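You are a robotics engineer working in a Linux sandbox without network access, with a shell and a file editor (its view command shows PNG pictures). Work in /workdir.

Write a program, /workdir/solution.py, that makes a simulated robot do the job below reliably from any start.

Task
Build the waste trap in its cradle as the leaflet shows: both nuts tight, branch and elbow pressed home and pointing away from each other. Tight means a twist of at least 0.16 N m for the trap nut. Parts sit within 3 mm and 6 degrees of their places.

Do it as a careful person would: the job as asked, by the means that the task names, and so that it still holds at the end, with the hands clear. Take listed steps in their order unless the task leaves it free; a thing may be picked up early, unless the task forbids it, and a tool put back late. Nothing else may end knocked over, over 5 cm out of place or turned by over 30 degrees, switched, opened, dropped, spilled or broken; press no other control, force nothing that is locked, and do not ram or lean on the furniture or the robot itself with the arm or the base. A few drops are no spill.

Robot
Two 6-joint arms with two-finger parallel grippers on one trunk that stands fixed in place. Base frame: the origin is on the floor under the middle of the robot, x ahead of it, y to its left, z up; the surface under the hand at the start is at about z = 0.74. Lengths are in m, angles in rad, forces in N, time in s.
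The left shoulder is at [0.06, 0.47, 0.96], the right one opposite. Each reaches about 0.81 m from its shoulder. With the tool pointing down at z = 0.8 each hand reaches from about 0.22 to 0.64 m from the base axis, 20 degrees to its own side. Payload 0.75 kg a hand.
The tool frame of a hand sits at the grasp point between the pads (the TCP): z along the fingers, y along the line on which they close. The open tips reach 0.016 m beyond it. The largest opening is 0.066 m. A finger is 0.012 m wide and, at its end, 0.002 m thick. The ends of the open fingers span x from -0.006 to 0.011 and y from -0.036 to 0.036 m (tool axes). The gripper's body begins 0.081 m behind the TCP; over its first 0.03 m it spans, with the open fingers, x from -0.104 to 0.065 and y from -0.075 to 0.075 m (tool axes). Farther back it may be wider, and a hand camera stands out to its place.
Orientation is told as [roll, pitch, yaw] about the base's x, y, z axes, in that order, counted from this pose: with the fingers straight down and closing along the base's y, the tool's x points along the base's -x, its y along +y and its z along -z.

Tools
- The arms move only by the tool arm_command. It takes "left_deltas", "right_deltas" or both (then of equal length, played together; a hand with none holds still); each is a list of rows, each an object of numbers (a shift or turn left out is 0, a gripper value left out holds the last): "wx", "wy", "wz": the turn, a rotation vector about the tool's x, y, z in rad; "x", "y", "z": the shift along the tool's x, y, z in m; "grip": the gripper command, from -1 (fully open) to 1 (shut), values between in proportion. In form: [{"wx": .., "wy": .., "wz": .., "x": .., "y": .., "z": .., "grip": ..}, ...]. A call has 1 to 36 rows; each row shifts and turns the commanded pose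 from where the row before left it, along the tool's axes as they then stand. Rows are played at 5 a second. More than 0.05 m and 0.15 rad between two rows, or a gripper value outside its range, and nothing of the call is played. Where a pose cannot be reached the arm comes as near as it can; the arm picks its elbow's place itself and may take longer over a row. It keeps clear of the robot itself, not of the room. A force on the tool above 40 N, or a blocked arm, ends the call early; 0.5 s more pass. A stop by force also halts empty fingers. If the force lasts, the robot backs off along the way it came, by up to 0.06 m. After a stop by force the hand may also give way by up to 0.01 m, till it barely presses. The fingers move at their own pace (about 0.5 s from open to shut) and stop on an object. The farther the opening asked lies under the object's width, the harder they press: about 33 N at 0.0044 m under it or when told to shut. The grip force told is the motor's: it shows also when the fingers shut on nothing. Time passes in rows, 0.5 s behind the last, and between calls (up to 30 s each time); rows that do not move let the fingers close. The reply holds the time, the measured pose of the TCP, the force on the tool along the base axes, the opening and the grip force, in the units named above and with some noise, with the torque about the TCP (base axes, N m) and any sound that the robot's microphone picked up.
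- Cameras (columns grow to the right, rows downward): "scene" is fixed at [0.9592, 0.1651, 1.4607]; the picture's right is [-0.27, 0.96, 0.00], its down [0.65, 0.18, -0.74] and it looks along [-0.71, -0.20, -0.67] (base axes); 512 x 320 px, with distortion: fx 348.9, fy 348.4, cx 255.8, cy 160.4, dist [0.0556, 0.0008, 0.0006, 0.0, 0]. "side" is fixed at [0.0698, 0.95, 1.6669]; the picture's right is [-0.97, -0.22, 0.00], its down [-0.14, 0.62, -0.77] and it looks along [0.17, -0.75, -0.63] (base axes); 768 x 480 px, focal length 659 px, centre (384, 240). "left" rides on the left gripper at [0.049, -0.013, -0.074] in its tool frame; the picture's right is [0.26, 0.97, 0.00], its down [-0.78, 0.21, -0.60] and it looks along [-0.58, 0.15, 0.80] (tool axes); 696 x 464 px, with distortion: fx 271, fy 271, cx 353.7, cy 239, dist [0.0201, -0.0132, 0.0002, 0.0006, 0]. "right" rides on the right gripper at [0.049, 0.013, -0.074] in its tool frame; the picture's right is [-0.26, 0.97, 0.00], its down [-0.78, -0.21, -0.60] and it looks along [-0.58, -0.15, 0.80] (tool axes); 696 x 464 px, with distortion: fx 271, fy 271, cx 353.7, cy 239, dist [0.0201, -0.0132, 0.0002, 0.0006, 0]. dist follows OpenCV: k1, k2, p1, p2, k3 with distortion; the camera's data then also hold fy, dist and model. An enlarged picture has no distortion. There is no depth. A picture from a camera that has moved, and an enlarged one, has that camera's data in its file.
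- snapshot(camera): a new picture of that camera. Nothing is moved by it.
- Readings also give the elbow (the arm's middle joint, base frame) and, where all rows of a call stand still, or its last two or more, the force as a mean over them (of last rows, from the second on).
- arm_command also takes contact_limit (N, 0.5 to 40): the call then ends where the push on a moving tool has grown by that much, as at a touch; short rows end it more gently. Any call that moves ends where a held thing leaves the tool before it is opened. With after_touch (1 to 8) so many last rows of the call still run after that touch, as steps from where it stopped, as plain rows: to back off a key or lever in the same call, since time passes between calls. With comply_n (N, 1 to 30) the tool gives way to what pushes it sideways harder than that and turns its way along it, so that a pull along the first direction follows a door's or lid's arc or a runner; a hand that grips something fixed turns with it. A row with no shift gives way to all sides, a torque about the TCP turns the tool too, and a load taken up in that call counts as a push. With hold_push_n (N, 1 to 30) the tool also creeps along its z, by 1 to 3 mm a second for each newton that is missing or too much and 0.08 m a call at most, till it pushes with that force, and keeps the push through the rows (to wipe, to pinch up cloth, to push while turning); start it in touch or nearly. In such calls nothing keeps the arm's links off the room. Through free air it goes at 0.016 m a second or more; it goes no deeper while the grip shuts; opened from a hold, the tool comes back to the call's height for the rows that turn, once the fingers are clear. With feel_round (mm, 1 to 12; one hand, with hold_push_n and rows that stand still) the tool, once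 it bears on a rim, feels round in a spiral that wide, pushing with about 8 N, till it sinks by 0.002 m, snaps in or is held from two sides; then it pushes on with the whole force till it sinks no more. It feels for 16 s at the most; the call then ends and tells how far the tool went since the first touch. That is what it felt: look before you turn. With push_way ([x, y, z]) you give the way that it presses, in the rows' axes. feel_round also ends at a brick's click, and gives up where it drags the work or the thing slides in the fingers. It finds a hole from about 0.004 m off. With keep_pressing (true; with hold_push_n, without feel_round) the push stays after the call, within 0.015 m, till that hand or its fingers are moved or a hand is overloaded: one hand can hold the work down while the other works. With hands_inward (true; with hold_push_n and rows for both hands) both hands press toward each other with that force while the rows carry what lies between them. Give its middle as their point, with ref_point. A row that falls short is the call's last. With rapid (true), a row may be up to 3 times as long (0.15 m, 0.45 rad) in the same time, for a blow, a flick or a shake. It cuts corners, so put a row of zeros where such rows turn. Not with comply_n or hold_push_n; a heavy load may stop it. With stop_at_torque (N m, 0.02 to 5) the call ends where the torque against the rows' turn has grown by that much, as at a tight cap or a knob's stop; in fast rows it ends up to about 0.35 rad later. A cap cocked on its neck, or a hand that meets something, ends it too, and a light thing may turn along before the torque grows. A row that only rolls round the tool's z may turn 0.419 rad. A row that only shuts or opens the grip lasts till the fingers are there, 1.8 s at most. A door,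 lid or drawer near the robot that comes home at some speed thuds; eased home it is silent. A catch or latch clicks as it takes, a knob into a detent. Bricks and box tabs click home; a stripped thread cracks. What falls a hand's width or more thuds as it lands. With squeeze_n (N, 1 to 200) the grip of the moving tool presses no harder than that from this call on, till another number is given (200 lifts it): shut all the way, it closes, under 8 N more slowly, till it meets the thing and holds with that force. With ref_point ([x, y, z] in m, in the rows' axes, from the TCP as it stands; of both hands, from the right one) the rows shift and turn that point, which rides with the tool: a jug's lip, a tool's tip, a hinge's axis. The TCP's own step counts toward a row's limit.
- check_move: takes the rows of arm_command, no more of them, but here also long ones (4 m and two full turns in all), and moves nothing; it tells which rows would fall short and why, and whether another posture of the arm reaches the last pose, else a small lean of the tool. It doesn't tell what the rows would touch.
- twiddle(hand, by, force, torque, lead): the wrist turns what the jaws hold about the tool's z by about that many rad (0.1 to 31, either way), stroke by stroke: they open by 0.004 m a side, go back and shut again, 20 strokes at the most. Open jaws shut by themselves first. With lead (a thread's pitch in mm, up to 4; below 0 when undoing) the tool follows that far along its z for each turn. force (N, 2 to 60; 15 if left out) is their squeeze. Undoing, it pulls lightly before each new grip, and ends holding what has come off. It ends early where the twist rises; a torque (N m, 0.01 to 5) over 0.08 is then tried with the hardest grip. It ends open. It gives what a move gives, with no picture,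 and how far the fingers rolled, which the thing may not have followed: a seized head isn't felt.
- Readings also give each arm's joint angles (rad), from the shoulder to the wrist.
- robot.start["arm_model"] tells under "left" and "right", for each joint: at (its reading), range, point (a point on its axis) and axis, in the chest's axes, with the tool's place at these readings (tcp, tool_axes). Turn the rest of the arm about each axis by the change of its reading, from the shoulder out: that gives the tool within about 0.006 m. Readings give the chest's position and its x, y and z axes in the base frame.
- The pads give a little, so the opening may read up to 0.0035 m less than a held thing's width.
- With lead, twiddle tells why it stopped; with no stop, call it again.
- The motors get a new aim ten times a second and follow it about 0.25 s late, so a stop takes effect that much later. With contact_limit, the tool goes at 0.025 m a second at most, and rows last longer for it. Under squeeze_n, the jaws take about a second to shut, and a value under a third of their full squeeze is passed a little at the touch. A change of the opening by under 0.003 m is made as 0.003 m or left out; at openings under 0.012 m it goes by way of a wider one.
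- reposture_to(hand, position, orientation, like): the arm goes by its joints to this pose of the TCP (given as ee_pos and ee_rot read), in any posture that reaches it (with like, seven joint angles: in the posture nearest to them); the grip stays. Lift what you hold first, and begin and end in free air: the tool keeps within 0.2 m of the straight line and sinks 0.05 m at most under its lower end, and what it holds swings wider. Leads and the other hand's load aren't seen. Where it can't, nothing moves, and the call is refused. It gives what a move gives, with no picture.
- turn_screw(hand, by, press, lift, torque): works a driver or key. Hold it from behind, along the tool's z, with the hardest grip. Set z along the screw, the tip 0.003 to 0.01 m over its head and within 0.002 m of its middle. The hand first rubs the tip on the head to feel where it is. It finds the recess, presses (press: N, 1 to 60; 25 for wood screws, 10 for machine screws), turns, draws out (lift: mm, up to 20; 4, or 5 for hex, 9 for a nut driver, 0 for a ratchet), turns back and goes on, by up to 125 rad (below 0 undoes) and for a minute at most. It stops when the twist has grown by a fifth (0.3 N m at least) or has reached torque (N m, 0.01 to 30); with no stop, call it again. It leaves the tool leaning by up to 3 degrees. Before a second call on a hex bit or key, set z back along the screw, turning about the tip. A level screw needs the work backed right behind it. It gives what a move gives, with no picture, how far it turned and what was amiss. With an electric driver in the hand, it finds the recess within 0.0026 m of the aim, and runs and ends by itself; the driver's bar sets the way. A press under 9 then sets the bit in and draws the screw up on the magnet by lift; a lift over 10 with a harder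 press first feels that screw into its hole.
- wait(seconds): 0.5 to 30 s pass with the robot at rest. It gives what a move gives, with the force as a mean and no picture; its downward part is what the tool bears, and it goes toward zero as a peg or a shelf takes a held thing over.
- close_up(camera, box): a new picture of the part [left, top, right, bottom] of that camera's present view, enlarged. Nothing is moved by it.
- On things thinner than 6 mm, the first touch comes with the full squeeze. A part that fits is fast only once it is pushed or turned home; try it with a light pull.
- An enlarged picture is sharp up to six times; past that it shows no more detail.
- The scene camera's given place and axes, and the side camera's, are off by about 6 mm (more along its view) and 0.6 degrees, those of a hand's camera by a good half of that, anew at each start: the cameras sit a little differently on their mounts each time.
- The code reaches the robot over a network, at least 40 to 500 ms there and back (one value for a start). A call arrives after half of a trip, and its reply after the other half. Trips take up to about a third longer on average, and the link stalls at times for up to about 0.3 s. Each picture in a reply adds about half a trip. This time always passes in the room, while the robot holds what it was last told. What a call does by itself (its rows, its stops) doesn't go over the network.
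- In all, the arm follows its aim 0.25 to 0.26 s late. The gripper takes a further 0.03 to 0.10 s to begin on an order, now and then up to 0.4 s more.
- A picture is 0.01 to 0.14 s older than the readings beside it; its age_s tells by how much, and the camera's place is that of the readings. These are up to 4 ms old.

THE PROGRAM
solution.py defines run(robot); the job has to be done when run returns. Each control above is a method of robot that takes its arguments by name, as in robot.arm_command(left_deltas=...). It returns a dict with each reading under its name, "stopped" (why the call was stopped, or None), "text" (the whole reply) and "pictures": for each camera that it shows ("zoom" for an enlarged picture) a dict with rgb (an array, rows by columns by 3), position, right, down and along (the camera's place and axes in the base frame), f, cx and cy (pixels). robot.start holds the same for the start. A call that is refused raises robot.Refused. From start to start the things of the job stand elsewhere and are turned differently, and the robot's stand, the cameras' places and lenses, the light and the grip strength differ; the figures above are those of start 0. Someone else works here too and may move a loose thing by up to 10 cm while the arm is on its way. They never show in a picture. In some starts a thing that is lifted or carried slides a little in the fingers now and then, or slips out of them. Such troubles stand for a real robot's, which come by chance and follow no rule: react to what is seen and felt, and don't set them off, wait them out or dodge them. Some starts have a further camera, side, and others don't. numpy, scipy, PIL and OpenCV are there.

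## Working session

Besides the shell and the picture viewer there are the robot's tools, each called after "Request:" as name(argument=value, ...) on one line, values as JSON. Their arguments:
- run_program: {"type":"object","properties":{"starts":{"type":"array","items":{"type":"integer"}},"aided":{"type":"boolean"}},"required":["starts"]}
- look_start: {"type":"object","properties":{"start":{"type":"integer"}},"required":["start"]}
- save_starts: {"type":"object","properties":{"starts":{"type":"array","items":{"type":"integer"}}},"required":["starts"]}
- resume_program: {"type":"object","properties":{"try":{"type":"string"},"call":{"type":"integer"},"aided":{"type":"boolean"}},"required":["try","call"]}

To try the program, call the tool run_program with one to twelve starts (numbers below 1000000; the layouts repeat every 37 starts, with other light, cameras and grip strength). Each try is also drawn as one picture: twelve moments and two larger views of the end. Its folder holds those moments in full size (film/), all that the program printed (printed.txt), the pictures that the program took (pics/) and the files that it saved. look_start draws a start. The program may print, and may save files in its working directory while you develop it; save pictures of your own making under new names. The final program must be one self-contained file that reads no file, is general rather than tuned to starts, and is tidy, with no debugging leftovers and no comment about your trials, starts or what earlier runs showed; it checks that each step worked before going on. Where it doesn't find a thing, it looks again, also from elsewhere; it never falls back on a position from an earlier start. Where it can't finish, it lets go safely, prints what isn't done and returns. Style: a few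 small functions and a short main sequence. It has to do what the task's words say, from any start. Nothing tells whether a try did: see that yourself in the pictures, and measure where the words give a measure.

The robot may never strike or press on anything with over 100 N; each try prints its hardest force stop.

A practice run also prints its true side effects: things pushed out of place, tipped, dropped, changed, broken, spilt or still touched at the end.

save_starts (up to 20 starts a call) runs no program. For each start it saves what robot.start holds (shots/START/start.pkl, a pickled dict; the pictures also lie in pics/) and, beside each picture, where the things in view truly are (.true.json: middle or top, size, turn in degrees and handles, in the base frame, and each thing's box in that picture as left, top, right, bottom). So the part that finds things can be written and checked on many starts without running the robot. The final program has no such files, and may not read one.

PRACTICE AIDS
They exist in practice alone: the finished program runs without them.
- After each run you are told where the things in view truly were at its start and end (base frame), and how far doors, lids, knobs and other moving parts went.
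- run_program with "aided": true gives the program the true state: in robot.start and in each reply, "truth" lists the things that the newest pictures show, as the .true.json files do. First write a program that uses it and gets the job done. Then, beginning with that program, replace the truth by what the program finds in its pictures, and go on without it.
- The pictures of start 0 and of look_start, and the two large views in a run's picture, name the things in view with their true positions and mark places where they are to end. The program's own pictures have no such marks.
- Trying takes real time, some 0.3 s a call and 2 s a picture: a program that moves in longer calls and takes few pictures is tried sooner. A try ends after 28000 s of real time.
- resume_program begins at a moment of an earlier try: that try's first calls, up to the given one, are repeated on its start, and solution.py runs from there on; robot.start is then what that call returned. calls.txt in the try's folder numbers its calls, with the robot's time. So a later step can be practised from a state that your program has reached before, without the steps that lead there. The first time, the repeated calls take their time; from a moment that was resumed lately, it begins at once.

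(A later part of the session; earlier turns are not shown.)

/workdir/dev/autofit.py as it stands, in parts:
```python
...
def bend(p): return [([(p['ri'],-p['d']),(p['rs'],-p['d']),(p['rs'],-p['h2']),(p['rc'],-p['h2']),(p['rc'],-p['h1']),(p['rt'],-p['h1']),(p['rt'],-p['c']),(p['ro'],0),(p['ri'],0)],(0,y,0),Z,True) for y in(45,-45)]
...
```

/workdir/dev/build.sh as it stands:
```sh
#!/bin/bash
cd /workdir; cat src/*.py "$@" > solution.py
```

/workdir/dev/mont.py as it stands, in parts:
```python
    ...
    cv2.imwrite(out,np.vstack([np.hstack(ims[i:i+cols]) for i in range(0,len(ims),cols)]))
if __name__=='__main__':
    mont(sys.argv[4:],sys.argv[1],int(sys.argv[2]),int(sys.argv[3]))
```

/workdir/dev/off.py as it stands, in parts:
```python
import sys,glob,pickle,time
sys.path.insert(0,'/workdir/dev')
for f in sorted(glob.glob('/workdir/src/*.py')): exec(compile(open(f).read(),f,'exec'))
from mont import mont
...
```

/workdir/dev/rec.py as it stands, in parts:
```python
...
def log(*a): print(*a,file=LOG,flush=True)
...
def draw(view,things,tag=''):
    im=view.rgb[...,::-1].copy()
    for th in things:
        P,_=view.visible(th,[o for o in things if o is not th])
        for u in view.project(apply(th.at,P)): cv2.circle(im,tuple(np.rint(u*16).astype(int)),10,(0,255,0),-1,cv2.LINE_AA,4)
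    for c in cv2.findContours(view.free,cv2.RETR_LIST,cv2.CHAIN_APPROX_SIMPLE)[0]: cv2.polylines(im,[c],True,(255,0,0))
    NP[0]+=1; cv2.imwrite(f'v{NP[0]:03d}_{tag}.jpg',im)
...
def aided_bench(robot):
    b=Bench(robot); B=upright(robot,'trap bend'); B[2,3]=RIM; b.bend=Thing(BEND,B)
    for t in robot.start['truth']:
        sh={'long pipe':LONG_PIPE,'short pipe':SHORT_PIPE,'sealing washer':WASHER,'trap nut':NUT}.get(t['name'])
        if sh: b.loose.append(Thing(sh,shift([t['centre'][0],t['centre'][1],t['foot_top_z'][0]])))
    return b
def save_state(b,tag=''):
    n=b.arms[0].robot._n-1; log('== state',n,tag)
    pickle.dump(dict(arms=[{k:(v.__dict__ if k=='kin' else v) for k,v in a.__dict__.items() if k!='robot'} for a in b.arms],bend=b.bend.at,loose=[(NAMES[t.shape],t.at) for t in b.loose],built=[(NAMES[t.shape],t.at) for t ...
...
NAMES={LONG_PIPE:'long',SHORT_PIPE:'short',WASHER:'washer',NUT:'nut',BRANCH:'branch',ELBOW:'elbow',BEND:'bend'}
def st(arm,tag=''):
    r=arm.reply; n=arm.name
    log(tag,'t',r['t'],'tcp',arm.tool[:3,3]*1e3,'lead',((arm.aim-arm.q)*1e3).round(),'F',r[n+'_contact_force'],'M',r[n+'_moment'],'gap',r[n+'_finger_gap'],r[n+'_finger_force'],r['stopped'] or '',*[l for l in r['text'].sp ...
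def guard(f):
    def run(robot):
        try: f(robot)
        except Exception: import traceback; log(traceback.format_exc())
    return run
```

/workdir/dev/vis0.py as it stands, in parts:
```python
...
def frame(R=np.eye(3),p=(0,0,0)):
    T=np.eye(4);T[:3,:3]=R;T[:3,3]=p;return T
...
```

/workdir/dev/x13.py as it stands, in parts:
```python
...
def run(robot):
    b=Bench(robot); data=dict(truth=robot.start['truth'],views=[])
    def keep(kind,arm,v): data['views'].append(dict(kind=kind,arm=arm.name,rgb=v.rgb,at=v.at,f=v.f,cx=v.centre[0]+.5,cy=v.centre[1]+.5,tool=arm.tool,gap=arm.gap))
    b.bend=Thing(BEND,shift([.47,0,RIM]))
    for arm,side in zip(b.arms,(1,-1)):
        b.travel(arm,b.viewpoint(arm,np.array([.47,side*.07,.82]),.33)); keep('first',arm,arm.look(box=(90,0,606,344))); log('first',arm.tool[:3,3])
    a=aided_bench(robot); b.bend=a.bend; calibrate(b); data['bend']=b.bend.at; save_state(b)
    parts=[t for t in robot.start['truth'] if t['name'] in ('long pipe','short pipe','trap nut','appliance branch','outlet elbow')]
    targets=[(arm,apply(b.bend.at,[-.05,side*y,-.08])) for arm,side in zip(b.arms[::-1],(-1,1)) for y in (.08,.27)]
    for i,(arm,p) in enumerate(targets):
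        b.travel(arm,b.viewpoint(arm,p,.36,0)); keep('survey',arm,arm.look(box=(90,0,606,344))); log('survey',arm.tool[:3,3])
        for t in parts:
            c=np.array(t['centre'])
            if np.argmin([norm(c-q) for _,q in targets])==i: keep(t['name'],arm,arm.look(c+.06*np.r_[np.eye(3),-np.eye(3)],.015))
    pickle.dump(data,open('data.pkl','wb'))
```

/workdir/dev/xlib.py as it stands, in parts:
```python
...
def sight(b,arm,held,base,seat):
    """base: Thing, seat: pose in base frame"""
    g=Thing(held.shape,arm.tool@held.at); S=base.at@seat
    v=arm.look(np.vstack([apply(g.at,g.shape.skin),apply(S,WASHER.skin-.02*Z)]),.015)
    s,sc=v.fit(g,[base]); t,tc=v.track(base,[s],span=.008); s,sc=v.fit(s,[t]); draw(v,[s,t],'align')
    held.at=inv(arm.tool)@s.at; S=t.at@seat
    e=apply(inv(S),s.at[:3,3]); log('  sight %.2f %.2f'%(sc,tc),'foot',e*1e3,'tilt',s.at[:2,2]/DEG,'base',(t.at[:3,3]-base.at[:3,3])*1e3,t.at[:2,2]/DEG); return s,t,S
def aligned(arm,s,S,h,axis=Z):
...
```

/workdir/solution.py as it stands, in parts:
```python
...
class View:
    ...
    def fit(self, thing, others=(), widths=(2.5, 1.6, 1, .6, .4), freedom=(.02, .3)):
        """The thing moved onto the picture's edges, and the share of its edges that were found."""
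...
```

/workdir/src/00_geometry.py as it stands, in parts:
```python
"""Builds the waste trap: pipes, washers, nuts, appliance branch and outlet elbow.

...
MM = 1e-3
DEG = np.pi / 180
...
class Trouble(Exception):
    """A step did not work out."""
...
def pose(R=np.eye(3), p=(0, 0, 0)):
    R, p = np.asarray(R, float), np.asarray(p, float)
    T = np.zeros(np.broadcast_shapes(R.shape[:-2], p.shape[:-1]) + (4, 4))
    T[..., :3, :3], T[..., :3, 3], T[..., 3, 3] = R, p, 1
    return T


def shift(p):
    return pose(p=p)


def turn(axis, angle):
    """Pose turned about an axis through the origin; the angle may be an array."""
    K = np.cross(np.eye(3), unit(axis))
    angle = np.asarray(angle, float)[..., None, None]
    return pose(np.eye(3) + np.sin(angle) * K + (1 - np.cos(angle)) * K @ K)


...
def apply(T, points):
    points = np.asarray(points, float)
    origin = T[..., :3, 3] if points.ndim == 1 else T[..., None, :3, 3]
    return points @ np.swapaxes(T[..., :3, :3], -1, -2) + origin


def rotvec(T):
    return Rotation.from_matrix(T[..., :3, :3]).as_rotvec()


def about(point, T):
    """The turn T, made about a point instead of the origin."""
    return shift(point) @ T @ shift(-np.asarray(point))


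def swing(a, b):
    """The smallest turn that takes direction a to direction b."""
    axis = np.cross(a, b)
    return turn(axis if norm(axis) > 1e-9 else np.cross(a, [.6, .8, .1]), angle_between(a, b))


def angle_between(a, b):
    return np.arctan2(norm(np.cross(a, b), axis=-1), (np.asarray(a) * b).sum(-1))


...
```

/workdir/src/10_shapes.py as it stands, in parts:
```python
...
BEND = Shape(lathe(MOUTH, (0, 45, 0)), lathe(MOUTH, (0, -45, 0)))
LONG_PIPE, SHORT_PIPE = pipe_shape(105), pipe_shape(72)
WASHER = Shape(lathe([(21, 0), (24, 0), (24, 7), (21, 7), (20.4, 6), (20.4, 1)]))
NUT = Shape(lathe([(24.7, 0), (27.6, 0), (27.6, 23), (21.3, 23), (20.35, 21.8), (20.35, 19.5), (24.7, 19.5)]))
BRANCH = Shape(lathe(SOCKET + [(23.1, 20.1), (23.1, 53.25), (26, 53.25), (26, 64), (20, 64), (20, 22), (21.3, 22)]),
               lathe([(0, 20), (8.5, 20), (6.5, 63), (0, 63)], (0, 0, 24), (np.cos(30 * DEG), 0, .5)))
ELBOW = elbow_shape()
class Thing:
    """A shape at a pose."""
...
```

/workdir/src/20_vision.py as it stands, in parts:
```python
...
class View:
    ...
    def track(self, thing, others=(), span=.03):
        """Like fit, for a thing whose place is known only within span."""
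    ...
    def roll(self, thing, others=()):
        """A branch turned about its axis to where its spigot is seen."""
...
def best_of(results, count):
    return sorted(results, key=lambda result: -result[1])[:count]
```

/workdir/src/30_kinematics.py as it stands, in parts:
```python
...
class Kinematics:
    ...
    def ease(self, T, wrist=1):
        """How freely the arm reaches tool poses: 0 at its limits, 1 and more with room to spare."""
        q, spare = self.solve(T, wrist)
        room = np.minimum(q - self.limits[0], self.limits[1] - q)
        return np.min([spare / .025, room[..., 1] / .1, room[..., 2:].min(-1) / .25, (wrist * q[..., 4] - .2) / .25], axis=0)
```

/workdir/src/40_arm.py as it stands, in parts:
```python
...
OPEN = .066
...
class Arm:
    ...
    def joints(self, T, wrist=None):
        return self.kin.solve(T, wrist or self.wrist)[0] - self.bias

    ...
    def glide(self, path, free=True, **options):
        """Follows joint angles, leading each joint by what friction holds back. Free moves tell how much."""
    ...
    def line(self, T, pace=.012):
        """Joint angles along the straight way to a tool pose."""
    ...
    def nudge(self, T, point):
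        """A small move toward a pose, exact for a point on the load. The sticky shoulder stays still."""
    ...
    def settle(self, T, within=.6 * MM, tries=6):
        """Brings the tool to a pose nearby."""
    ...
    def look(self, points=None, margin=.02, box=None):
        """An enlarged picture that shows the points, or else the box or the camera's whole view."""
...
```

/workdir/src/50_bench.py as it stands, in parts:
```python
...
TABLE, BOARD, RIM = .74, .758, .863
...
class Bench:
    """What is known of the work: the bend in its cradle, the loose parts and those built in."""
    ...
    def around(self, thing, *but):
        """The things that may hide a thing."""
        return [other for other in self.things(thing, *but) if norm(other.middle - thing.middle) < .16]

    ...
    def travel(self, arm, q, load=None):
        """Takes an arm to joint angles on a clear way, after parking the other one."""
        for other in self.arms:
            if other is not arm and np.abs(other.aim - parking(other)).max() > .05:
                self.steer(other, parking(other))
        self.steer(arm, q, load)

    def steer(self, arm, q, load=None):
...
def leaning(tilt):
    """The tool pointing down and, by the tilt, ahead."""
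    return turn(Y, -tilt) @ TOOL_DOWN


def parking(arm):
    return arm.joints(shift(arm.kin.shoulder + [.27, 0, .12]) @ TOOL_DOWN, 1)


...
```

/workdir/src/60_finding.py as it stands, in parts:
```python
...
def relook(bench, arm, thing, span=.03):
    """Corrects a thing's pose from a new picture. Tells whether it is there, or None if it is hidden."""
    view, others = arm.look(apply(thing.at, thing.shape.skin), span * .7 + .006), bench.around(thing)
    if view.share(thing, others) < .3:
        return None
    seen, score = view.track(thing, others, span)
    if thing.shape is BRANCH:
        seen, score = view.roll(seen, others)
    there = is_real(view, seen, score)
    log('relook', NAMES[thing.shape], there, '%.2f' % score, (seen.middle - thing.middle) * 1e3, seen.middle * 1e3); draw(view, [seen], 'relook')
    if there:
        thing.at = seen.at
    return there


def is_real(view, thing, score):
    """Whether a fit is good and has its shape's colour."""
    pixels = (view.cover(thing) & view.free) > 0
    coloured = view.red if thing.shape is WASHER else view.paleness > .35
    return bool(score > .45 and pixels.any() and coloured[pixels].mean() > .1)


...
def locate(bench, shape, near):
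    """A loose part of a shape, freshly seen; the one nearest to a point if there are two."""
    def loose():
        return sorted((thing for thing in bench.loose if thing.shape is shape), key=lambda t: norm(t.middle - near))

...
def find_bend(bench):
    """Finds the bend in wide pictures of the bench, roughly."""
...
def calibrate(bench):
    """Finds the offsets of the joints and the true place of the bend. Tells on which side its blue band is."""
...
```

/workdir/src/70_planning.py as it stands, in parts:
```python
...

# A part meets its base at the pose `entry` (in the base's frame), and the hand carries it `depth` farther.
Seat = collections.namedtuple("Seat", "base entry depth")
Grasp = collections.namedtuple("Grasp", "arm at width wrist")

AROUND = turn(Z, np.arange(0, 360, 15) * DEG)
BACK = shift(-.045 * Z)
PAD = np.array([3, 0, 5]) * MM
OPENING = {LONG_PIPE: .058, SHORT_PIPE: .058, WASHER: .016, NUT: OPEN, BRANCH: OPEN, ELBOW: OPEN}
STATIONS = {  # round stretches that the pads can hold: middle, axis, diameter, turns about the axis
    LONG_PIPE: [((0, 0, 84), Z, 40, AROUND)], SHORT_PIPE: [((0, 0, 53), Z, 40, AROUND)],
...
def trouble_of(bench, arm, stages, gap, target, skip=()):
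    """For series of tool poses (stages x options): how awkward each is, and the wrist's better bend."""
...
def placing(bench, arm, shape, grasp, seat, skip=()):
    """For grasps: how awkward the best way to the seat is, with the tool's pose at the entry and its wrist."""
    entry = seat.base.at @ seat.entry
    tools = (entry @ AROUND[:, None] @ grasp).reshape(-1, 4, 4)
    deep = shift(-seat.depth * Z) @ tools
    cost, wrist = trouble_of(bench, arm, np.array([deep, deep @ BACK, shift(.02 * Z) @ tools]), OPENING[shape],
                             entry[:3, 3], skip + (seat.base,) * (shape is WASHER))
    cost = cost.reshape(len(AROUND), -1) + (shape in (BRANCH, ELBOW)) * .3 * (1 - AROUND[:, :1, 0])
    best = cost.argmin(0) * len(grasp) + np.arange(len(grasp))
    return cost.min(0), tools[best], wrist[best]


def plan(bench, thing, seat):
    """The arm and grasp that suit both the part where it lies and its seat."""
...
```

View /workdir/start0/pics/000_side.png

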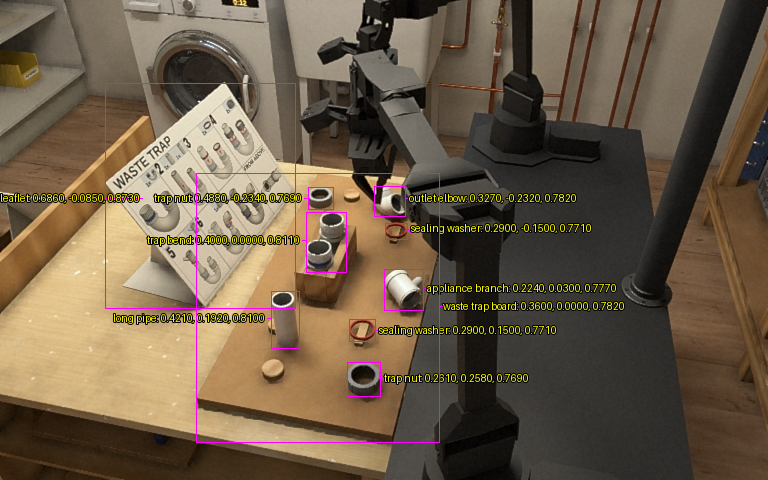

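```bash
cd /workdir && python3 - <<'E'
import re
s=open('src/70_planning.py').read()
s=s.replace('''# A part meets its base at the pose `entry` (in the base's frame), and the hand carries it `depth` farther.
Seat = collections.namedtuple("Seat", "base entry depth")
''','''# A part meets its base at the point `mouth` (in the base's frame) and goes `depth` farther, turned to `yaw`.
Seat = collections.namedtuple("Seat", "base mouth depth yaw", defaults=[0])
''')
s=s.replace('''PAD = np.array([3, 0, 5]) * MM
''','''PAD = np.array([3, 0, 5]) * MM
LIP = collections.defaultdict(lambda: 0 * Z, {NUT: .0195 * Z})
''')
s=s.replace('''    entry = seat.base.at @ seat.entry
    tools = (entry @ AROUND[:, None] @ grasp).reshape(-1, 4, 4)
    deep = shift(-seat.depth * Z) @ tools
''','''    entry = shift(apply(seat.base.at, seat.mouth) - LIP[shape]) @ turn(Z, seat.yaw)
    tools = (entry @ AROUND[:, None] @ grasp).reshape(-1, 4, 4)
    deep = shift(-(.003 if shape is WASHER else seat.depth) * Z) @ tools
''')
open('src/70_planning.py','w').write(s)
s=open('src/60_finding.py').read()
s=s.replace('''    if there:
        thing.at = seen.at
    return there
''','''    if there:
        thing.at = upright(seen) if angle_between(seen.at[:3, 2], Z) < 5 * DEG else seen.at
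    return there


def upright(thing):
    return about(thing.middle, swing(thing.at[:3, 2], Z)) @ thing.at
''')
open('src/60_finding.py','w').write(s)
E
cat > src/80_handling.py <<'E'

# ---------------------------------------------------------------- picking and placing

TIP = np.array([4, 0, 16]) * MM


def reach_for(bench, thing, seat):
    """Brings an open hand close to a loose part, in line with the grasp that it returns."""
    for _ in range(4):
        grasp, planned = plan(bench, thing, seat), thing.at
        grasp.arm.grip(OPENING[thing.shape])
        bench.travel(grasp.arm, grasp.arm.joints(thing.at @ grasp.at @ BACK, grasp.wrist))
        if relook(bench, grasp.arm, thing) is False:
            break
        change = inv(planned @ grasp.at) @ thing.at @ grasp.at
        if norm(change[:3, 3]) < .012 and norm(rotvec(change)) < 9 * DEG:
            return grasp
    bench.loose.remove(thing)
    raise Trouble("it is no longer where it was")


def close_in(bench, arm, thing, grasp):
    """Sets the open fingers about a part, by sight."""
    fine = thing.shape is WASHER
    for back in (.025, .008 if fine else .002):
        if not arm.glide(arm.line(thing.at @ grasp @ shift(-back * Z), .006)):
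            raise Trouble("the hand met something")
        if relook(bench, arm, thing, .012) is False:
            raise Trouble("it is no longer where it was")
    for _ in range(8):
        miss = apply(inv(arm.tool) @ thing.at @ grasp, TIP) - TIP
        log('  miss', miss * 1e3)
        if (np.abs(miss) < np.array([2.5, 2, .9] if fine else [2, 2.5, 2.5]) * MM).all():
            return
        arm.nudge(thing.at @ grasp, apply(arm.tool, TIP))
        relook(bench, arm, thing, .012)


def follow(view, load, tool, others):
    """Finds a load that may have slid or pivoted in the fingers."""
    results = [view.fit(load, others)]
    if results[0][1] < .7:
        for angle in np.array([0, -12, 12, -25, 25]) * DEG:
            pivot = tool @ about(PAD, turn(Y, angle)) @ inv(tool)
            results.append(view.track(Thing(load.shape, pivot @ load.at), others, .012))
    return best_of(results, 1)[0]


def sight(bench, arm, held, seat=None):
    """Corrects the pose of the load in the hand, and that of its base, from one picture."""
    load = Thing(held.shape, arm.tool @ held.at)
    points, others = apply(load.at, load.shape.skin), bench.around(load)
    if seat:
        points = np.vstack([points, apply(seat.base.at, seat.mouth + WASHER.skin - .02 * Z)])
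    view = arm.look(points, .015)
    load, score = follow(view, load, arm.tool, others)
    if seat:
        base, base_score = view.track(seat.base, [load, *bench.around(seat.base)], .012)
        log('  base %.2f' % base_score, (base.at[:3, 3] - seat.base.at[:3, 3]) * 1e3, base.at[:2, 2] / DEG)
        if base_score > .35:
            seat.base.at = base.at
        load, score = view.fit(load, others)
    log('  load %.2f' % score, 'gap', arm.gap, (inv(arm.tool) @ load.at - held.at)[:3, 3] * 1e3, load.at[:2, 2] / DEG); draw(view, [load] + ([base] if seat else []), 'sight')
    if arm.gap < (.0012 if held.shape is WASHER else .03):
        raise Trouble("it has slipped out of the fingers")
    if score > .35:
        held.at = inv(arm.tool) @ load.at
    return Thing(held.shape, arm.tool @ held.at)


def pick(bench, thing, seat):
    """Lifts a loose part. Returns the arm, and the part in its tool's frame."""
    arm, grasp, width, _ = reach_for(bench, thing, seat)
    close_in(bench, arm, thing, grasp)
    arm.grip(0, squeeze_n=200); st(arm, 'shut')
    if not .3 * width < arm.gap < width + .004:
        raise Trouble("the fingers did not close on it")
    relook(bench, arm, thing, .012)
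    bench.loose.remove(thing)
    held = Thing(thing.shape, inv(arm.tool) @ thing.at)
    arm.glide(arm.line(shift(.03 * Z) @ arm.tool))
    sight(bench, arm, held)
    return arm, held


def carry(bench, arm, held, seat):
    """Brings the load over its seat."""
    cost, tools, wrists = placing(bench, arm, held.shape, inv(held.at)[None], seat)
    log('carry', cost, wrists, 'lean %.0f' % (np.arccos(-tools[0, 2, 2]) / DEG))
    if not np.isfinite(cost[0]):
        raise Trouble("it can't be brought to its seat as it is held")
    bench.travel(arm, arm.joints(shift(.022 * Z) @ tools[0], wrists[0]), held)


def lower(bench, arm, held, seat):
    """Guides the load onto its base by sight, and down along it."""
    pushes = 0
    for _ in range(30):
        load = sight(bench, arm, held, seat)
        lip, mouth = apply(load.at, LIP[held.shape]), apply(seat.base.at, seat.mouth)
        aside, height = norm((lip - mouth)[:2]), lip[2] - mouth[2]
        over = shift(mouth - lip) @ about(lip, swing(load.at[:3, 2], Z)) @ arm.tool
        log('lower', (lip - mouth) * 1e3, ((arm.aim - arm.q) * 1e3).round())
        if height < (-.002 if held.shape is WASHER else -.003) and aside < .003:
            break
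        if height > .009 or aside > .005 or pushes > 2:
            arm.glide(arm.line(shift((.005 if height > .009 else .012) * Z) @ over, .004), free=height > .002)
            pushes = 0
        elif aside > .001:
            arm.nudge(shift(.002 * Z) @ over, lip)
        else:
            arm.nudge(shift(-.0045 * Z) @ over, lip)
            pushes += 1
    else:
        raise Trouble("it does not find its seat")
    if held.shape is not WASHER:
        arm.glide(arm.line(shift(-seat.depth * Z) @ over, .004), free=False); st(arm, 'down')
        load = sight(bench, arm, held)
    return load


def let_go(arm, shape):
    """Opens the fingers and draws them clear."""
    if shape is WASHER:
        arm.grip(.012)
        arm.glide(arm.line(shift(.03 * Z) @ arm.tool, .005), free=False)
    else:
        arm.grip(OPENING[shape])
        arm.glide(arm.line(arm.tool @ BACK, .006), free=False)


def check_seat(bench, arm, thing, seat, short):
    """Counts a part as built in if it is seen on its base, at most so far short of its place."""
    mouth, others = apply(seat.base.at, seat.mouth), bench.around(thing)
    view = arm.look(np.vstack([apply(thing.at, thing.shape.skin), mouth - seat.depth * Z + WASHER.skin]), .02)
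    seat.base.at = view.track(seat.base, [thing, *bench.around(seat.base)], .012)[0].at
    mouth, axis = apply(seat.base.at, seat.mouth), seat.base.at[:3, 2]
    turned = pose(swing(thing.at[:3, 2], axis)[:3, :3] @ thing.at[:3, :3])
    guesses = [shift(mouth - depth * axis) @ turned @ shift(-LIP[thing.shape])
               for depth in np.arange(seat.depth + .002, 0, -.005)]
    seen, score = best_of([view.fit(Thing(thing.shape, at), others, freedom=(.004, .3)) for at in guesses], 1)[0]
    x, y, height = apply(inv(seat.base.at) @ seen.at, LIP[thing.shape]) - seat.mouth
    log('SEAT', NAMES[thing.shape], '%.2f' % score, np.array([x, y, height + seat.depth]) * 1e3, seen.at[:2, 2] / DEG); draw(view, [seen, seat.base], 'seat')
    if not is_real(view, seen, score):
        raise Trouble("it is not seen at its seat")
    if np.hypot(x, y) > .004 or height + seat.depth > short:
        bench.loose.append(seen)
        raise Trouble("it does not sit right")
    bench.built.append(seen)
    return seen


def install(bench, shape, seat, short):
    """Finds a part and sets it on its base, at most so far short of its place."""
    for attempt in range(6):
        try:
            arm, held = pick(bench, locate(bench, shape, apply(seat.base.at, seat.mouth)), seat)
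            carry(bench, arm, held, seat)
            load = lower(bench, arm, held, seat)
            let_go(arm, shape)
            return check_seat(bench, arm, load, seat, short)
        except Trouble as trouble:
            log('TROUBLE', NAMES[shape], trouble); print('trouble', NAMES[shape], trouble)
            if attempt == 5:
                raise
            free_hands(bench)


def free_hands(bench):
    """Leaves both hands empty and clear of the work."""
    for arm in bench.arms:
        if np.abs(arm.aim - parking(arm)).max() > .05:
            arm.grip(min(arm.gap + .015, OPEN))
            arm.glide(arm.line(arm.tool @ BACK, .006), free=False)
            bench.steer(arm, parking(arm))


# ---------------------------------------------------------------- tightening

def arc(arm, centre, angle, drop=0):
    """Joint angles that swing the tool about an upright axis."""
    parts = np.linspace(0, 1, int(abs(angle) / .1) + 2)[1:]
    return arm.joints(shift(-drop * parts[:, None] * Z) @ about(centre, turn(Z, angle * parts)) @ arm.tool)


def stroke_plan(bench, nut):
    """The arm, its pose at the start of a clockwise stroke (from the nut's foot) and the stroke's angle."""
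    options = []
    for arm in bench.arms:
        for tilt in np.arange(0, 46, 7.5):
            grips = AROUND @ shift(.016 * Z) @ leaning(tilt * DEG) @ shift(-PAD)
            tools = shift([*nut.at[:2, 3], RIM - .011]) @ grips
            cost, _ = trouble_of(bench, arm, np.array([tools, tools @ BACK]), OPEN, nut.middle, (nut,))
            q = arm.joints(tools, 1)
            cost += 100 * ((np.abs(q - np.roll(q, 1, 0)).max(1) > .7) | (arm.kin.ease(tools) < .15))
            for steps in (6, 4, 2):
                worst = np.max([np.roll(cost, i) for i in range(steps + 1)], axis=0)
                merit = .5 * steps - tilt / 30 - worst.min()
                options.append(((arm, grips[worst.argmin()], steps * 15 * DEG), merit))
    stroke, merit = best_of(options, 1)[0]
    log('stroke', stroke[0].name, stroke[2] / DEG, 'lean %.0f' % (np.arccos(-stroke[1][2, 2]) / DEG), merit)
    if merit < -50:
        raise Trouble("no hand can turn it")
    return stroke


def nut_height(bench, arm, nut):
    """Corrects a nut's pose from a picture. Tells how high its foot is over the rim of the bend."""
    view = arm.look(np.vstack([apply(nut.at, NUT.skin), apply(nut.at, NUT.skin - .02 * Z)]), .012)
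    seen, score = view.track(nut, bench.around(nut), .009)
    if score > .4:
        nut.at = upright(seen)
    log('  nut %.2f' % score, (seen.at[:3, 3] - [0, 0, RIM]) * 1e3, seen.at[:2, 2] / DEG); draw(view, [seen], 'nut')
    return nut.at[2, 3] - RIM


def tighten(bench, nut):
    """Screws a nut down, stroke by stroke, till its twist shows that it is tight."""
    arm, grip, angle = stroke_plan(bench, nut)
    arm.grip(OPEN)
    bench.travel(arm, arm.joints(shift(nut.at[:3, 3]) @ grip @ BACK, 1))
    nut_height(bench, arm, nut)
    arm.glide(arm.line(shift(nut.at[:3, 3]) @ grip, .006))
    for stroke in range(int(10 * np.pi / angle)):
        nut_height(bench, arm, nut)
        arm.settle(shift(nut.at[:3, 3]) @ grip, 1.5 * MM, 3)
        arm.grip(0, squeeze_n=15)
        centre, start, twists = nut.at[:3, 3], arm.tool, []
        for part in np.linspace(0, 1, round(angle / (15 * DEG)) + 1)[1:]:
            goal = shift(-.003 * part * angle / (2 * np.pi) * Z) @ about(centre, turn(Z, -part * angle)) @ start
            arm.glide(arm.line(goal), free=False)
            twists.append(arm.reply[arm.name + "_moment"][2])
            if twists[-1] > .36:
                break
        log('stroke', stroke, np.array(twists), arm.gap, arm.reply[arm.name + '_contact_force'])
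        arm.grip(OPEN)
        if twists[-1] > .36:
            arm.glide(arm.line(arm.tool @ BACK, .006))
            return
        arm.glide(arc(arm, centre, angle))
    raise Trouble("it does not get tight")
E
cat > src/90_main.py <<'E'

# ---------------------------------------------------------------- the job

def build(bench):
    find_bend(bench)
    side = calibrate(bench); save_state(bench, 'calibrated')
    pipes = [install(bench, shape, Seat(bench.bend, np.array([0, .045 * way, 0]), .03), .004)
             for shape, way in ((LONG_PIPE, side), (SHORT_PIPE, -side))]; save_state(bench, 'pipes')
    tops = list(zip(pipes, (.105, .072)))
    for pipe, length in tops:
        install(bench, WASHER, Seat(pipe, length * Z, length - .03), length - .036); save_state(bench, 'washer')
    for pipe, length in tops:
        nut = install(bench, NUT, Seat(pipe, length * Z, length - .0475), .008); save_state(bench, 'nut')
        tighten(bench, nut); save_state(bench, 'tight')


def run(robot):
    bench = Bench(robot)
    build(bench)
    free_hands(bench)
E
cat > dev/g.py <<'E'
run = guard(run)
E
grep -n "M \|^[0-9]* t " runs/027_start0/log.txt | cut -c1-200 | tail -8; dev/build.sh dev/rec.py dev/g.py; python3 -c "import solution"; rm -f log.txt
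```

```text
8:7 t 258 0.82 0.90 nut [-0.8 43.1 -6.6] rel -7.3 [-0.2 -0.4] M 0.08 [-0.16, -0.14, 0.14] F [-10.4, 13.0, 1.6] [  0  -2 -14  -4   8  10] 0.054 12.3
9:8 t 272 0.86 0.88 nut [-0.9 42.8 -7.6] rel -8.4 [ 0.13 -0.14] M -0.05 [-0.14, -0.29, 0.09] F [-11.1, 12.3, 1.4] [  0  -6 -10 -10   3  13] 0.054 16.0
10:9 t 285 0.88 0.88 nut [-0.7 42.8 -8.1] rel -9.2 [-0.   -0.08] M -0.03 [-0.22, -0.21, 0.13] F [-13.9, 16.0, 2.7] [ 1 -6 -5 -5 -6 11] 0.054 15.9
11:10 t 297 0.89 0.89 nut [-0.4 43.3 -9.1] rel -9.8 [-0.06 -0.06] M 0.11 [-0.21, -0.11, 0.09] F [-12.4, 14.8, 2.9] [ 2 -3 -9 -8  2 13] 0.054 16.0
12:11 t 309 0.89 0.88 nut [-0.5 43.5 -9.6] rel -10.5 [-0.21 -0.22] M 0.08 [-0.19, -0.21, 0.34] F [-13.3, 15.1, 2.5] [  5  -7  -8 -11   1  37] 0.0546 12.9
13:12 t 321 0.86 0.89 nut [ -0.2  42.6 -10.4] rel -11.4 [-0.15  0.3 ] M -0.03 [-0.18, -0.25, -0.02] F [-11.0, 5.6, 5.5] [22  5  0  7  8  6] 0.0364 12.7
14:13 t 333 0.84 0.89 nut [ -1.   42.9 -10. ] rel -11.5 [-0.02 -0.06] M 0.08 [-0.16, -0.25, 0.09] F [-8.5, 2.8, 5.5] [23  0  5  8  7  7] 0.0412 11.7
15:14 t 348 0.87 0.88 nut [ -0.8  43.6 -10.2] rel -11.2 [-0.04 -0.24] M 0.01 [-0.27, -0.35, 0.52] F [-10.1, 6.6, 0.7] [ 13 -11   6   0   5  39] 0.0535 14.0
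```

```bash
cd /workdir && cat > dev/offplan.py <<'E'
import sys,json,glob,pickle,time
sys.path.insert(0,'/workdir/dev')
for f in sorted(glob.glob('/workdir/src/*.py')): exec(compile(open(f).read(),f,'exec'))
np.set_printoptions(precision=1,suppress=True,linewidth=200)
OUT=[]
def log(*a): OUT.append(' '.join(map(str,a)))
NAMES={LONG_PIPE:'long',SHORT_PIPE:'short',WASHER:'washer',NUT:'nut',BRANCH:'branch',ELBOW:'elbow',BEND:'bend'}
SH={'long pipe':LONG_PIPE,'short pipe':SHORT_PIPE,'sealing washer':WASHER,'trap nut':NUT}
def things(n):
    out={}
    for f in glob.glob(f'/workdir/shots/{n}/pics/*.true.json'):
        for t in json.load(open(f))['things']: out[(t['name'],tuple(t['centre']))]=t
    return list(out.values())
class R: pass
def bench_of(n):
    r=R(); r.start=pickle.load(open(f'/workdir/shots/{n}/start.pkl','rb')); b=Bench(r); ts=things(n)
    B=[t for t in ts if t['name']=='trap bend'][0]; b.bend.at=shift([*B['centre'][:2],RIM])
    for t in ts:
        if t['name'] in SH:
            sh=SH[t['name']]; b.loose.append(Thing(sh,shift(np.subtract(t['centre'],sh.middle))))
        elif t['name'] in('appliance branch','outlet elbow'):
            b.loose.append(Thing(ELBOW,shift(t['centre'])@turn(X,1.57)@shift(-ELBOW.middle)))
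    return b,ts
if __name__=='__main__':
  for n in map(int,sys.argv[1:]):
    t0=time.time(); b,ts=bench_of(n); line=[]
    def tr(sh,seat):
        c=sorted([t for t in b.loose if t.shape is sh],key=lambda t:norm(t.middle-apply(seat.base.at,seat.mouth)))
        if c:
            try: plan(b,c[0],seat); w=OUT[-1].split(); line.append(f'{w[1][:2]}{w[2][0]} {w[4]}/{w[8]}')
            except Trouble: line.append(f'{NAMES[sh]} FAIL {c[0].middle*1e3}')
            b.loose.remove(c[0])
        else: line.append('-')
        th=Thing(sh,shift(apply(seat.base.at,seat.mouth)-LIP[sh]-seat.depth*Z)); b.built.append(th); return th
    pipes=[tr(sh,Seat(b.bend,np.array([0,.045*w,0]),.03)) for sh,w in((LONG_PIPE,1),(SHORT_PIPE,-1))]
    for p,L in zip(pipes,(.105,.072)): tr(WASHER,Seat(p,L*Z,L-.03))
    for p,L in zip(pipes,(.105,.072)):
        nut=tr(NUT,Seat(p,L*Z,L-.0475))
        try: stroke_plan(b,nut); w=OUT[-1].split(); line.append(f'[{w[1][0]} {float(w[2]):.0f}/{w[4]} {float(w[5]):.1f}]')
        except Trouble: line.append('stroke FAIL')
    print(n,'%.2f %.2f'%tuple(b.bend.at[:2,3]),'|'.join(line),'%.0fs'%(time.time()-t0),flush=True)
E
(python3 dev/offplan.py $(seq 0 2 36) > /tmp/p0.txt 2>&1 &  python3 dev/offplan.py $(seq 1 2 36) > /tmp/p1.txt 2>&1; wait); cat /tmp/p0.txt /tmp/p1.txt | sort -n
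```

```text
0 0.40 0.00 lol 0.7/30|shr 0.6/22|wal 1.4/15|war 1.4/15|nul 2.6/15|[l 90/15 1.5]|nur 2.3/0|[r 90/15 2.2] 7s
1 0.40 0.00 lol 0.7/30|shl 0.7/30|wal 1.4/15|war 1.4/15|nur 2.9/45|[l 90/15 1.5]|nul 3.0/52|[r 90/15 2.2] 5s
2 0.40 -0.15 lor 0.7/30|shr 0.6/22|war 1.4/15|war 1.4/15|nur 2.6/7|[r 90/15 1.5]|nur 4.9/45|[r 90/15 2.2] 6s
3 0.55 -0.05 lor 0.9/37|shr 0.6/22|war 1.8/37|war 1.5/22|nut FAIL [627. -91. 769.]|[l 60/37 0.1]|nut FAIL [476. 193. 769.]|[r 90/22 1.8] 2s
4 0.40 0.05 lol 0.7/30|shr 0.6/22|wal 1.4/15|war 1.4/15|nul 2.6/7|[l 90/15 1.5]|nur 2.6/15|[r 90/15 2.1] 6s
5 0.45 0.10 lol 0.9/37|shr 0.7/30|wal 1.4/15|wal 1.4/15|nul 2.6/7|[l 90/15 1.5]|nur 2.8/30|[r 90/37 0.7] 4s
6 0.45 -0.10 lol 0.8/37|shr 0.6/22|war 1.4/15|war 1.4/15|nur 2.6/15|[r 90/15 1.1]|nur 2.8/37|[r 90/15 2.2] 4s
7 0.40 -0.05 lol 0.7/30|shr 0.6/22|wal 1.4/15|war 1.4/15|nur 2.9/45|[l 90/15 1.5]|nul 3.3/52|[r 90/15 2.2] 4s
8 0.45 0.05 lol 0.7/30|shr 0.6/22|wal 1.4/15|wal 1.5/22|nul 2.6/7|[l 90/15 1.5]|nur 2.7/22|[r 90/22 1.9] 5s
9 0.45 0.10 lol 0.7/30|shl 0.6/22|wal 1.4/15|wal 1.4/15|nut FAIL [494. -18. 769.]|[l 90/15 1.5]|nul 2.5/7|[r 90/37 0.7] 4s
10 0.50 0.05 lol 0.7/30|shr 0.7/30|wal 1.4/15|wal 1.7/30|nul 2.6/15|[l 90/15 1.5]|nur 2.8/30|[r 90/37 1.4] 3s
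11 0.40 0.10 lol 0.7/30|shr 0.6/22|wal 1.4/15|wal 1.4/15|nul 2.6/7|[l 90/15 1.5]|nur 2.7/22|[r 90/30 1.7] 5s
12 0.45 0.10 lol 0.7/30|shr 0.7/30|wal 1.4/15|wal 1.4/15|nul 2.6/7|[l 90/15 1.5]|nul 2.5/7|[r 90/37 0.8] 5s
13 0.45 0.00 lol 0.7/30|shr 0.6/22|wal 1.4/15|war 1.4/15|nul 2.6/15|[l 90/15 1.5]|nur 2.5/7|[r 90/15 2.2] 4s
14 0.40 0.05 lol 0.7/30|shl 0.7/30|wal 1.4/15|war 1.4/15|nul 2.6/7|[l 90/15 1.5]|nur 2.6/15|[r 90/15 2.2] 5s
15 0.50 -0.05 lor 0.7/30|shr 0.6/22|war 1.7/30|war 1.4/15|nul 2.9/45|[l 90/37 1.3]|nut FAIL [369. 278. 769.]|[r 90/15 2.0] 3s
16 0.45 0.00 lol 0.7/30|shr 0.6/22|wal 1.4/15|war 1.4/15|nul 2.6/15|[l 90/15 1.5]|nur 0.8/7|[r 90/15 2.2] 4s
17 0.40 0.05 lol 0.7/30|shr 0.6/22|wal 1.4/15|war 1.4/15|nul 2.9/45|[l 90/15 1.5]|nur 2.6/15|[r 90/15 2.2] 5s
18 0.40 0.15 lol 0.7/30|shl 0.6/22|wal 1.4/15|wal 1.4/15|nul 2.6/15|[l 90/15 1.5]|nul 2.6/15|[l 90/15 2.0] 6s
19 0.40 0.00 lol 0.7/30|shr 0.6/22|wal 1.4/15|war 1.4/15|nul 2.6/15|[l 90/15 1.5]|nur 2.3/0|[r 90/15 2.2] 6s
20 0.40 0.00 lol 0.7/30|shr 0.6/22|wal 1.4/15|war 1.4/15|nul 2.9/45|[l 90/15 1.5]|nur 2.3/0|[r 90/15 2.2] 5s
21 0.40 0.05 lor 0.8/37|shr 0.6/22|wal 1.4/15|war 1.4/15|nul 2.6/7|[l 90/15 1.5]|nur 2.6/15|[r 90/15 2.2] 5s
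22 0.40 -0.05 lol 0.7/30|shr 0.6/22|wal 1.4/15|war 1.4/15|nul 2.6/15|[l 90/15 1.5]|nur 2.3/0|[r 90/15 2.2] 5s
23 0.55 -0.10 lor 0.7/30|shr 0.6/22|war 1.7/30|war 1.4/15|nul 2.9/52|[r 30/45 -0.8]|nur 2.6/15|[r 90/15 2.0] 3s
24 0.40 0.00 lol 0.7/30|shr 0.6/22|wal 1.4/15|war 1.4/15|nul 2.6/15|[l 90/15 1.5]|nur 2.3/0|[r 90/15 2.2] 5s
25 0.55 0.05 lol 0.7/30|shr 0.8/37|wal 1.5/22|wal 1.8/37|nul 2.9/45|[l 90/37 1.3]|nul 3.0/52|[r 60/37 0.2] 2s
26 0.40 0.05 lol 0.7/30|shl 0.6/22|wal 1.4/15|war 1.4/15|nul 2.7/15|[l 90/15 1.5]|nur 2.6/15|[r 90/15 2.2] 6s
27 0.45 0.10 lol 0.7/30|shl 0.6/22|wal 1.4/15|wal 1.4/15|nul 2.6/7|[l 90/15 1.5]|nul 2.5/7|[r 90/37 0.7] 6s
28 0.50 -0.05 lor 1.2/45|shr 0.6/22|war 1.7/30|war 1.4/15|nul 2.9/45|[l 90/37 1.3]|nur 2.5/7|[r 90/15 2.0] 3s
29 0.40 -0.05 lol 0.7/30|shl 1.0/45|wal 1.4/15|war 1.4/15|nul 2.6/15|[l 90/15 1.5]|nur 2.5/7|[r 90/15 2.2] 5s
30 0.40 0.05 lol 0.7/30|shl 0.6/22|wal 1.4/15|war 1.4/15|nul 2.6/7|[l 90/15 1.5]|nur 2.6/15|[r 90/15 2.2] 5s
31 0.45 0.10 lol 0.7/30|shl 0.6/22|wal 1.4/15|wal 1.4/15|nul 2.6/7|[l 90/15 1.5]|nur 1.0/30|[r 90/37 0.7] 5s
32 0.40 -0.05 lol 0.7/30|shr 0.6/22|wal 1.4/15|war 1.4/15|nur 3.5/30|[l 90/15 1.5]|nul 3.3/52|[r 90/15 2.2] 4s
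33 0.50 -0.05 lor 0.7/30|shr 0.6/22|war 1.7/30|war 1.4/15|nul 2.9/45|[l 90/37 1.3]|nur 2.5/7|[r 90/15 2.0] 4s
34 0.40 0.15 lol 0.7/30|shl 0.6/22|wal 1.4/15|wal 1.4/15|nul 2.6/15|[l 90/15 1.5]|nul 2.5/7|[l 90/15 2.0] 6s
35 0.40 0.00 lol 0.7/30|shr 0.6/22|wal 1.4/15|war 1.4/15|nul 2.6/15|[l 90/15 1.5]|nur 2.4/0|[r 90/15 2.2] 6s
36 0.45 -0.10 lol 0.8/37|shr 0.6/22|war 1.4/15|war 1.4/15|nur 2.6/15|[r 90/15 1.1]|nur 2.8/37|[r 90/15 2.2] 4s
```

Request:
run_program(starts=[0,1,2,3])

```text
start 0: the program ran to its end; ended at 51 s after 42 calls; force stops 0; side effects: none; picture: runs/029_start0/film.png
truly, at the start (base frame, m): long pipe middle [0.421, 0.192, 0.81], turned -56.0 degrees; sealing washer middle [0.29, 0.15, 0.771], turned -90.0 degrees; short pipe middle [0.231, -0.214, 0.794], turned 109.0 degrees; sealing washer middle [0.29, -0.15, 0.771], turned -90.0 degrees; trap nut middle [0.261, 0.258, 0.769], turned 30.0 degrees; appliance branch middle [0.224, 0.03, 0.777], turned 43.0 degrees; trap nut middle [0.488, -0.234, 0.769], turned -174.0 degrees; outlet elbow middle [0.327, -0.232, 0.782], turned 158.0 degrees; trap bend middle [0.4, 0.0, 0.811], turned -90.0 degrees; waste trap board middle [0.36, 0.0, 0.782], turned -90.0 degrees; leaflet middle [0.686, -0.085, 0.873], turned -96.0 degrees
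truly, at the end (base frame, m): long pipe middle [0.421, 0.192, 0.81], turned -56.0 degrees; sealing washer middle [0.29, 0.15, 0.771], turned -90.0 degrees; short pipe middle [0.231, -0.214, 0.794], turned 109.0 degrees; sealing washer middle [0.29, -0.15, 0.771], turned -90.0 degrees; trap nut middle [0.261, 0.258, 0.769], turned 30.0 degrees; appliance branch middle [0.224, 0.03, 0.777], turned 43.0 degrees; trap nut middle [0.488, -0.234, 0.769], turned -174.0 degrees; outlet elbow middle [0.327, -0.232, 0.782], turned 158.0 degrees; trap bend middle [0.4, 0.0, 0.811], turned -90.0 degrees; waste trap board middle [0.36, 0.0, 0.782], turned -90.0 degrees

start 1: the program ran to its end; ended at 70 s after 51 calls; force stops 0; side effects: none; picture: runs/029_start1/film.png
truly, at the start (base frame, m): long pipe middle [0.394, 0.16, 0.81], turned -110.0 degrees; sealing washer middle [0.29, 0.15, 0.771], turned -90.0 degrees; short pipe middle [0.504, 0.056, 0.794], turned -111.0 degrees; sealing washer middle [0.29, -0.15, 0.771], turned -90.0 degrees; trap nut middle [0.245, 0.349, 0.769], turned 100.0 degrees; appliance branch middle [0.308, 0.07, 0.777], turned 176.0 degrees; trap nut middle [0.223, -0.244, 0.769], turned -68.0 degrees; outlet elbow middle [0.457, -0.222, 0.78], turned -61.0 degrees; trap bend middle [0.4, 0.0, 0.811], turned -90.0 degrees; waste trap board middle [0.36, 0.0, 0.782], turned -90.0 degrees; leaflet middle [0.693, 0.031, 0.873], turned -100.0 degrees
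truly, at the end (base frame, m): long pipe middle [0.394, 0.16, 0.81], turned -110.0 degrees; sealing washer middle [0.29, 0.15, 0.771], turned -90.0 degrees; short pipe middle [0.504, 0.056, 0.794], turned -111.0 degrees; sealing washer middle [0.29, -0.15, 0.771], turned -90.0 degrees; trap nut middle [0.245, 0.349, 0.769], turned 100.0 degrees; appliance branch middle [0.308, 0.07, 0.777], turned 176.0 degrees; trap nut middle [0.223, -0.244, 0.769], turned -68.0 degrees; outlet elbow middle [0.457, -0.222, 0.78], turned -61.0 degrees; trap bend middle [0.4, 0.0, 0.811], turned -90.0 degrees; waste trap board middle [0.36, 0.0, 0.782], turned -90.0 degrees

start 2: the program ran to its end; ended at 67 s after 56 calls; force stops 0; side effects: none; picture: runs/029_start2/film.png
truly, at the start (base frame, m): long pipe middle [0.219, 0.097, 0.81], turned -103.0 degrees; sealing washer middle [0.29, 0.0, 0.771], turned -90.0 degrees; short pipe middle [0.379, -0.488, 0.794], turned -12.0 degrees; sealing washer middle [0.29, -0.3, 0.771], turned -90.0 degrees; trap nut middle [0.273, 0.215, 0.763], turned 51.0 degrees; appliance branch middle [0.4, 0.185, 0.777], turned 170.0 degrees; trap nut middle [0.509, -0.174, 0.769], turned 7.0 degrees; outlet elbow middle [0.598, -0.478, 0.762], turned 10.0 degrees; trap bend middle [0.4, -0.15, 0.811], turned -90.0 degrees; waste trap board middle [0.36, -0.15, 0.782], turned -90.0 degrees; leaflet middle [0.671, -0.111, 0.873], turned -95.0 degrees
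truly, at the end (base frame, m): long pipe middle [0.219, 0.097, 0.81], turned -103.0 degrees; sealing washer middle [0.29, 0.0, 0.771], turned -90.0 degrees; short pipe middle [0.379, -0.488, 0.794], turned -12.0 degrees; sealing washer middle [0.29, -0.3, 0.771], turned -90.0 degrees; trap nut middle [0.273, 0.215, 0.763], turned 51.0 degrees; appliance branch middle [0.4, 0.185, 0.777], turned 170.0 degrees; trap nut middle [0.509, -0.174, 0.769], turned 7.0 degrees; outlet elbow middle [0.598, -0.478, 0.762], turned 10.0 degrees; trap bend middle [0.4, -0.15, 0.811], turned -90.0 degrees; waste trap board middle [0.36, -0.15, 0.782], turned -90.0 degrees

start 3: the program ran to its end; ended at 73 s after 42 calls; force stops 0; side effects: none; picture: runs/029_start3/film.png
truly, at the start (base frame, m): long pipe middle [0.424, -0.118, 0.81], turned -15.0 degrees; sealing washer middle [0.44, 0.1, 0.771], turned -90.0 degrees; short pipe middle [0.436, -0.259, 0.794], turned 91.0 degrees; sealing washer middle [0.44, -0.2, 0.771], turned -90.0 degrees; trap nut middle [0.476, 0.193, 0.769], turned -81.0 degrees; appliance branch middle [0.475, 0.307, 0.769], turned 52.0 degrees; trap nut middle [0.627, -0.091, 0.769], turned -73.0 degrees; outlet elbow middle [0.624, -0.44, 0.762], turned -6.0 degrees; trap bend middle [0.55, -0.05, 0.811], turned -90.0 degrees; waste trap board middle [0.51, -0.05, 0.782], turned -90.0 degrees
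truly, at the end (base frame, m): long pipe middle [0.424, -0.118, 0.81], turned -14.0 degrees; sealing washer middle [0.44, 0.1, 0.771], turned -90.0 degrees; short pipe middle [0.436, -0.259, 0.794], turned 91.0 degrees; sealing washer middle [0.44, -0.2, 0.771], turned -90.0 degrees; trap nut middle [0.476, 0.193, 0.769], turned -80.0 degrees; appliance branch middle [0.475, 0.307, 0.769], turned 52.0 degrees; trap nut middle [0.627, -0.091, 0.769], turned -73.0 degrees; outlet elbow middle [0.624, -0.44, 0.762], turned -6.0 degrees; trap bend middle [0.55, -0.05, 0.811], turned -90.0 degrees; waste trap board middle [0.51, -0.05, 0.782], turned -90.0 degrees
```

```bash
cd /workdir && for n in 0 1 2 3; do echo "-- $n"; grep -v '^bend' runs/029_start$n/log.txt | tail -14 | cut -c1-200; done
```

```text
-- 0
  File "solution.py", line 896, in locate
    survey(bench, near, loose)
    ~~~~~~^^^^^^^^^^^^^^^^^^^^
  File "solution.py", line 887, in survey
    inspect(bench, spot, distance, swivel)
    ~~~~~~~^^^^^^^^^^^^^^^^^^^^^^^^^^^^^^^
  File "solution.py", line 862, in inspect
    if norm(thing.middle - spot) < .1 and relook(bench, arm, thing) is False:
                                          ~~~~~~^^^^^^^^^^^^^^^^^^^
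  File "solution.py", line 841, in relook
    thing.at = upright(seen) if angle_between(seen.at[:3, 2], Z) < 5 * DEG else seen.at
               ~~~~~~~^^^^^^
TypeError: upright() missing 1 required positional argument: 'name'

-- 1
  File "solution.py", line 896, in locate
    survey(bench, near, loose)
    ~~~~~~^^^^^^^^^^^^^^^^^^^^
  File "solution.py", line 887, in survey
    inspect(bench, spot, distance, swivel)
    ~~~~~~~^^^^^^^^^^^^^^^^^^^^^^^^^^^^^^^
  File "solution.py", line 862, in inspect
    if norm(thing.middle - spot) < .1 and relook(bench, arm, thing) is False:
                                          ~~~~~~^^^^^^^^^^^^^^^^^^^
  File "solution.py", line 841, in relook
    thing.at = upright(seen) if angle_between(seen.at[:3, 2], Z) < 5 * DEG else seen.at
               ~~~~~~~^^^^^^
TypeError: upright() missing 1 required positional argument: 'name'

-- 2
  File "solution.py", line 896, in locate
    survey(bench, near, loose)
    ~~~~~~^^^^^^^^^^^^^^^^^^^^
  File "solution.py", line 887, in survey
    inspect(bench, spot, distance, swivel)
    ~~~~~~~^^^^^^^^^^^^^^^^^^^^^^^^^^^^^^^
  File "solution.py", line 862, in inspect
    if norm(thing.middle - spot) < .1 and relook(bench, arm, thing) is False:
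                                          ~~~~~~^^^^^^^^^^^^^^^^^^^
  File "solution.py", line 841, in relook
    thing.at = upright(seen) if angle_between(seen.at[:3, 2], Z) < 5 * DEG else seen.at
               ~~~~~~~^^^^^^
TypeError: upright() missing 1 required positional argument: 'name'

-- 3
  File "solution.py", line 896, in locate
    survey(bench, near, loose)
    ~~~~~~^^^^^^^^^^^^^^^^^^^^
  File "solution.py", line 887, in survey
    inspect(bench, spot, distance, swivel)
    ~~~~~~~^^^^^^^^^^^^^^^^^^^^^^^^^^^^^^^
  File "solution.py", line 862, in inspect
    if norm(thing.middle - spot) < .1 and relook(bench, arm, thing) is False:
                                          ~~~~~~^^^^^^^^^^^^^^^^^^^
  File "solution.py", line 841, in relook
    thing.at = upright(seen) if angle_between(seen.at[:3, 2], Z) < 5 * DEG else seen.at
               ~~~~~~~^^^^^^
TypeError: upright() missing 1 required positional argument: 'name'
```

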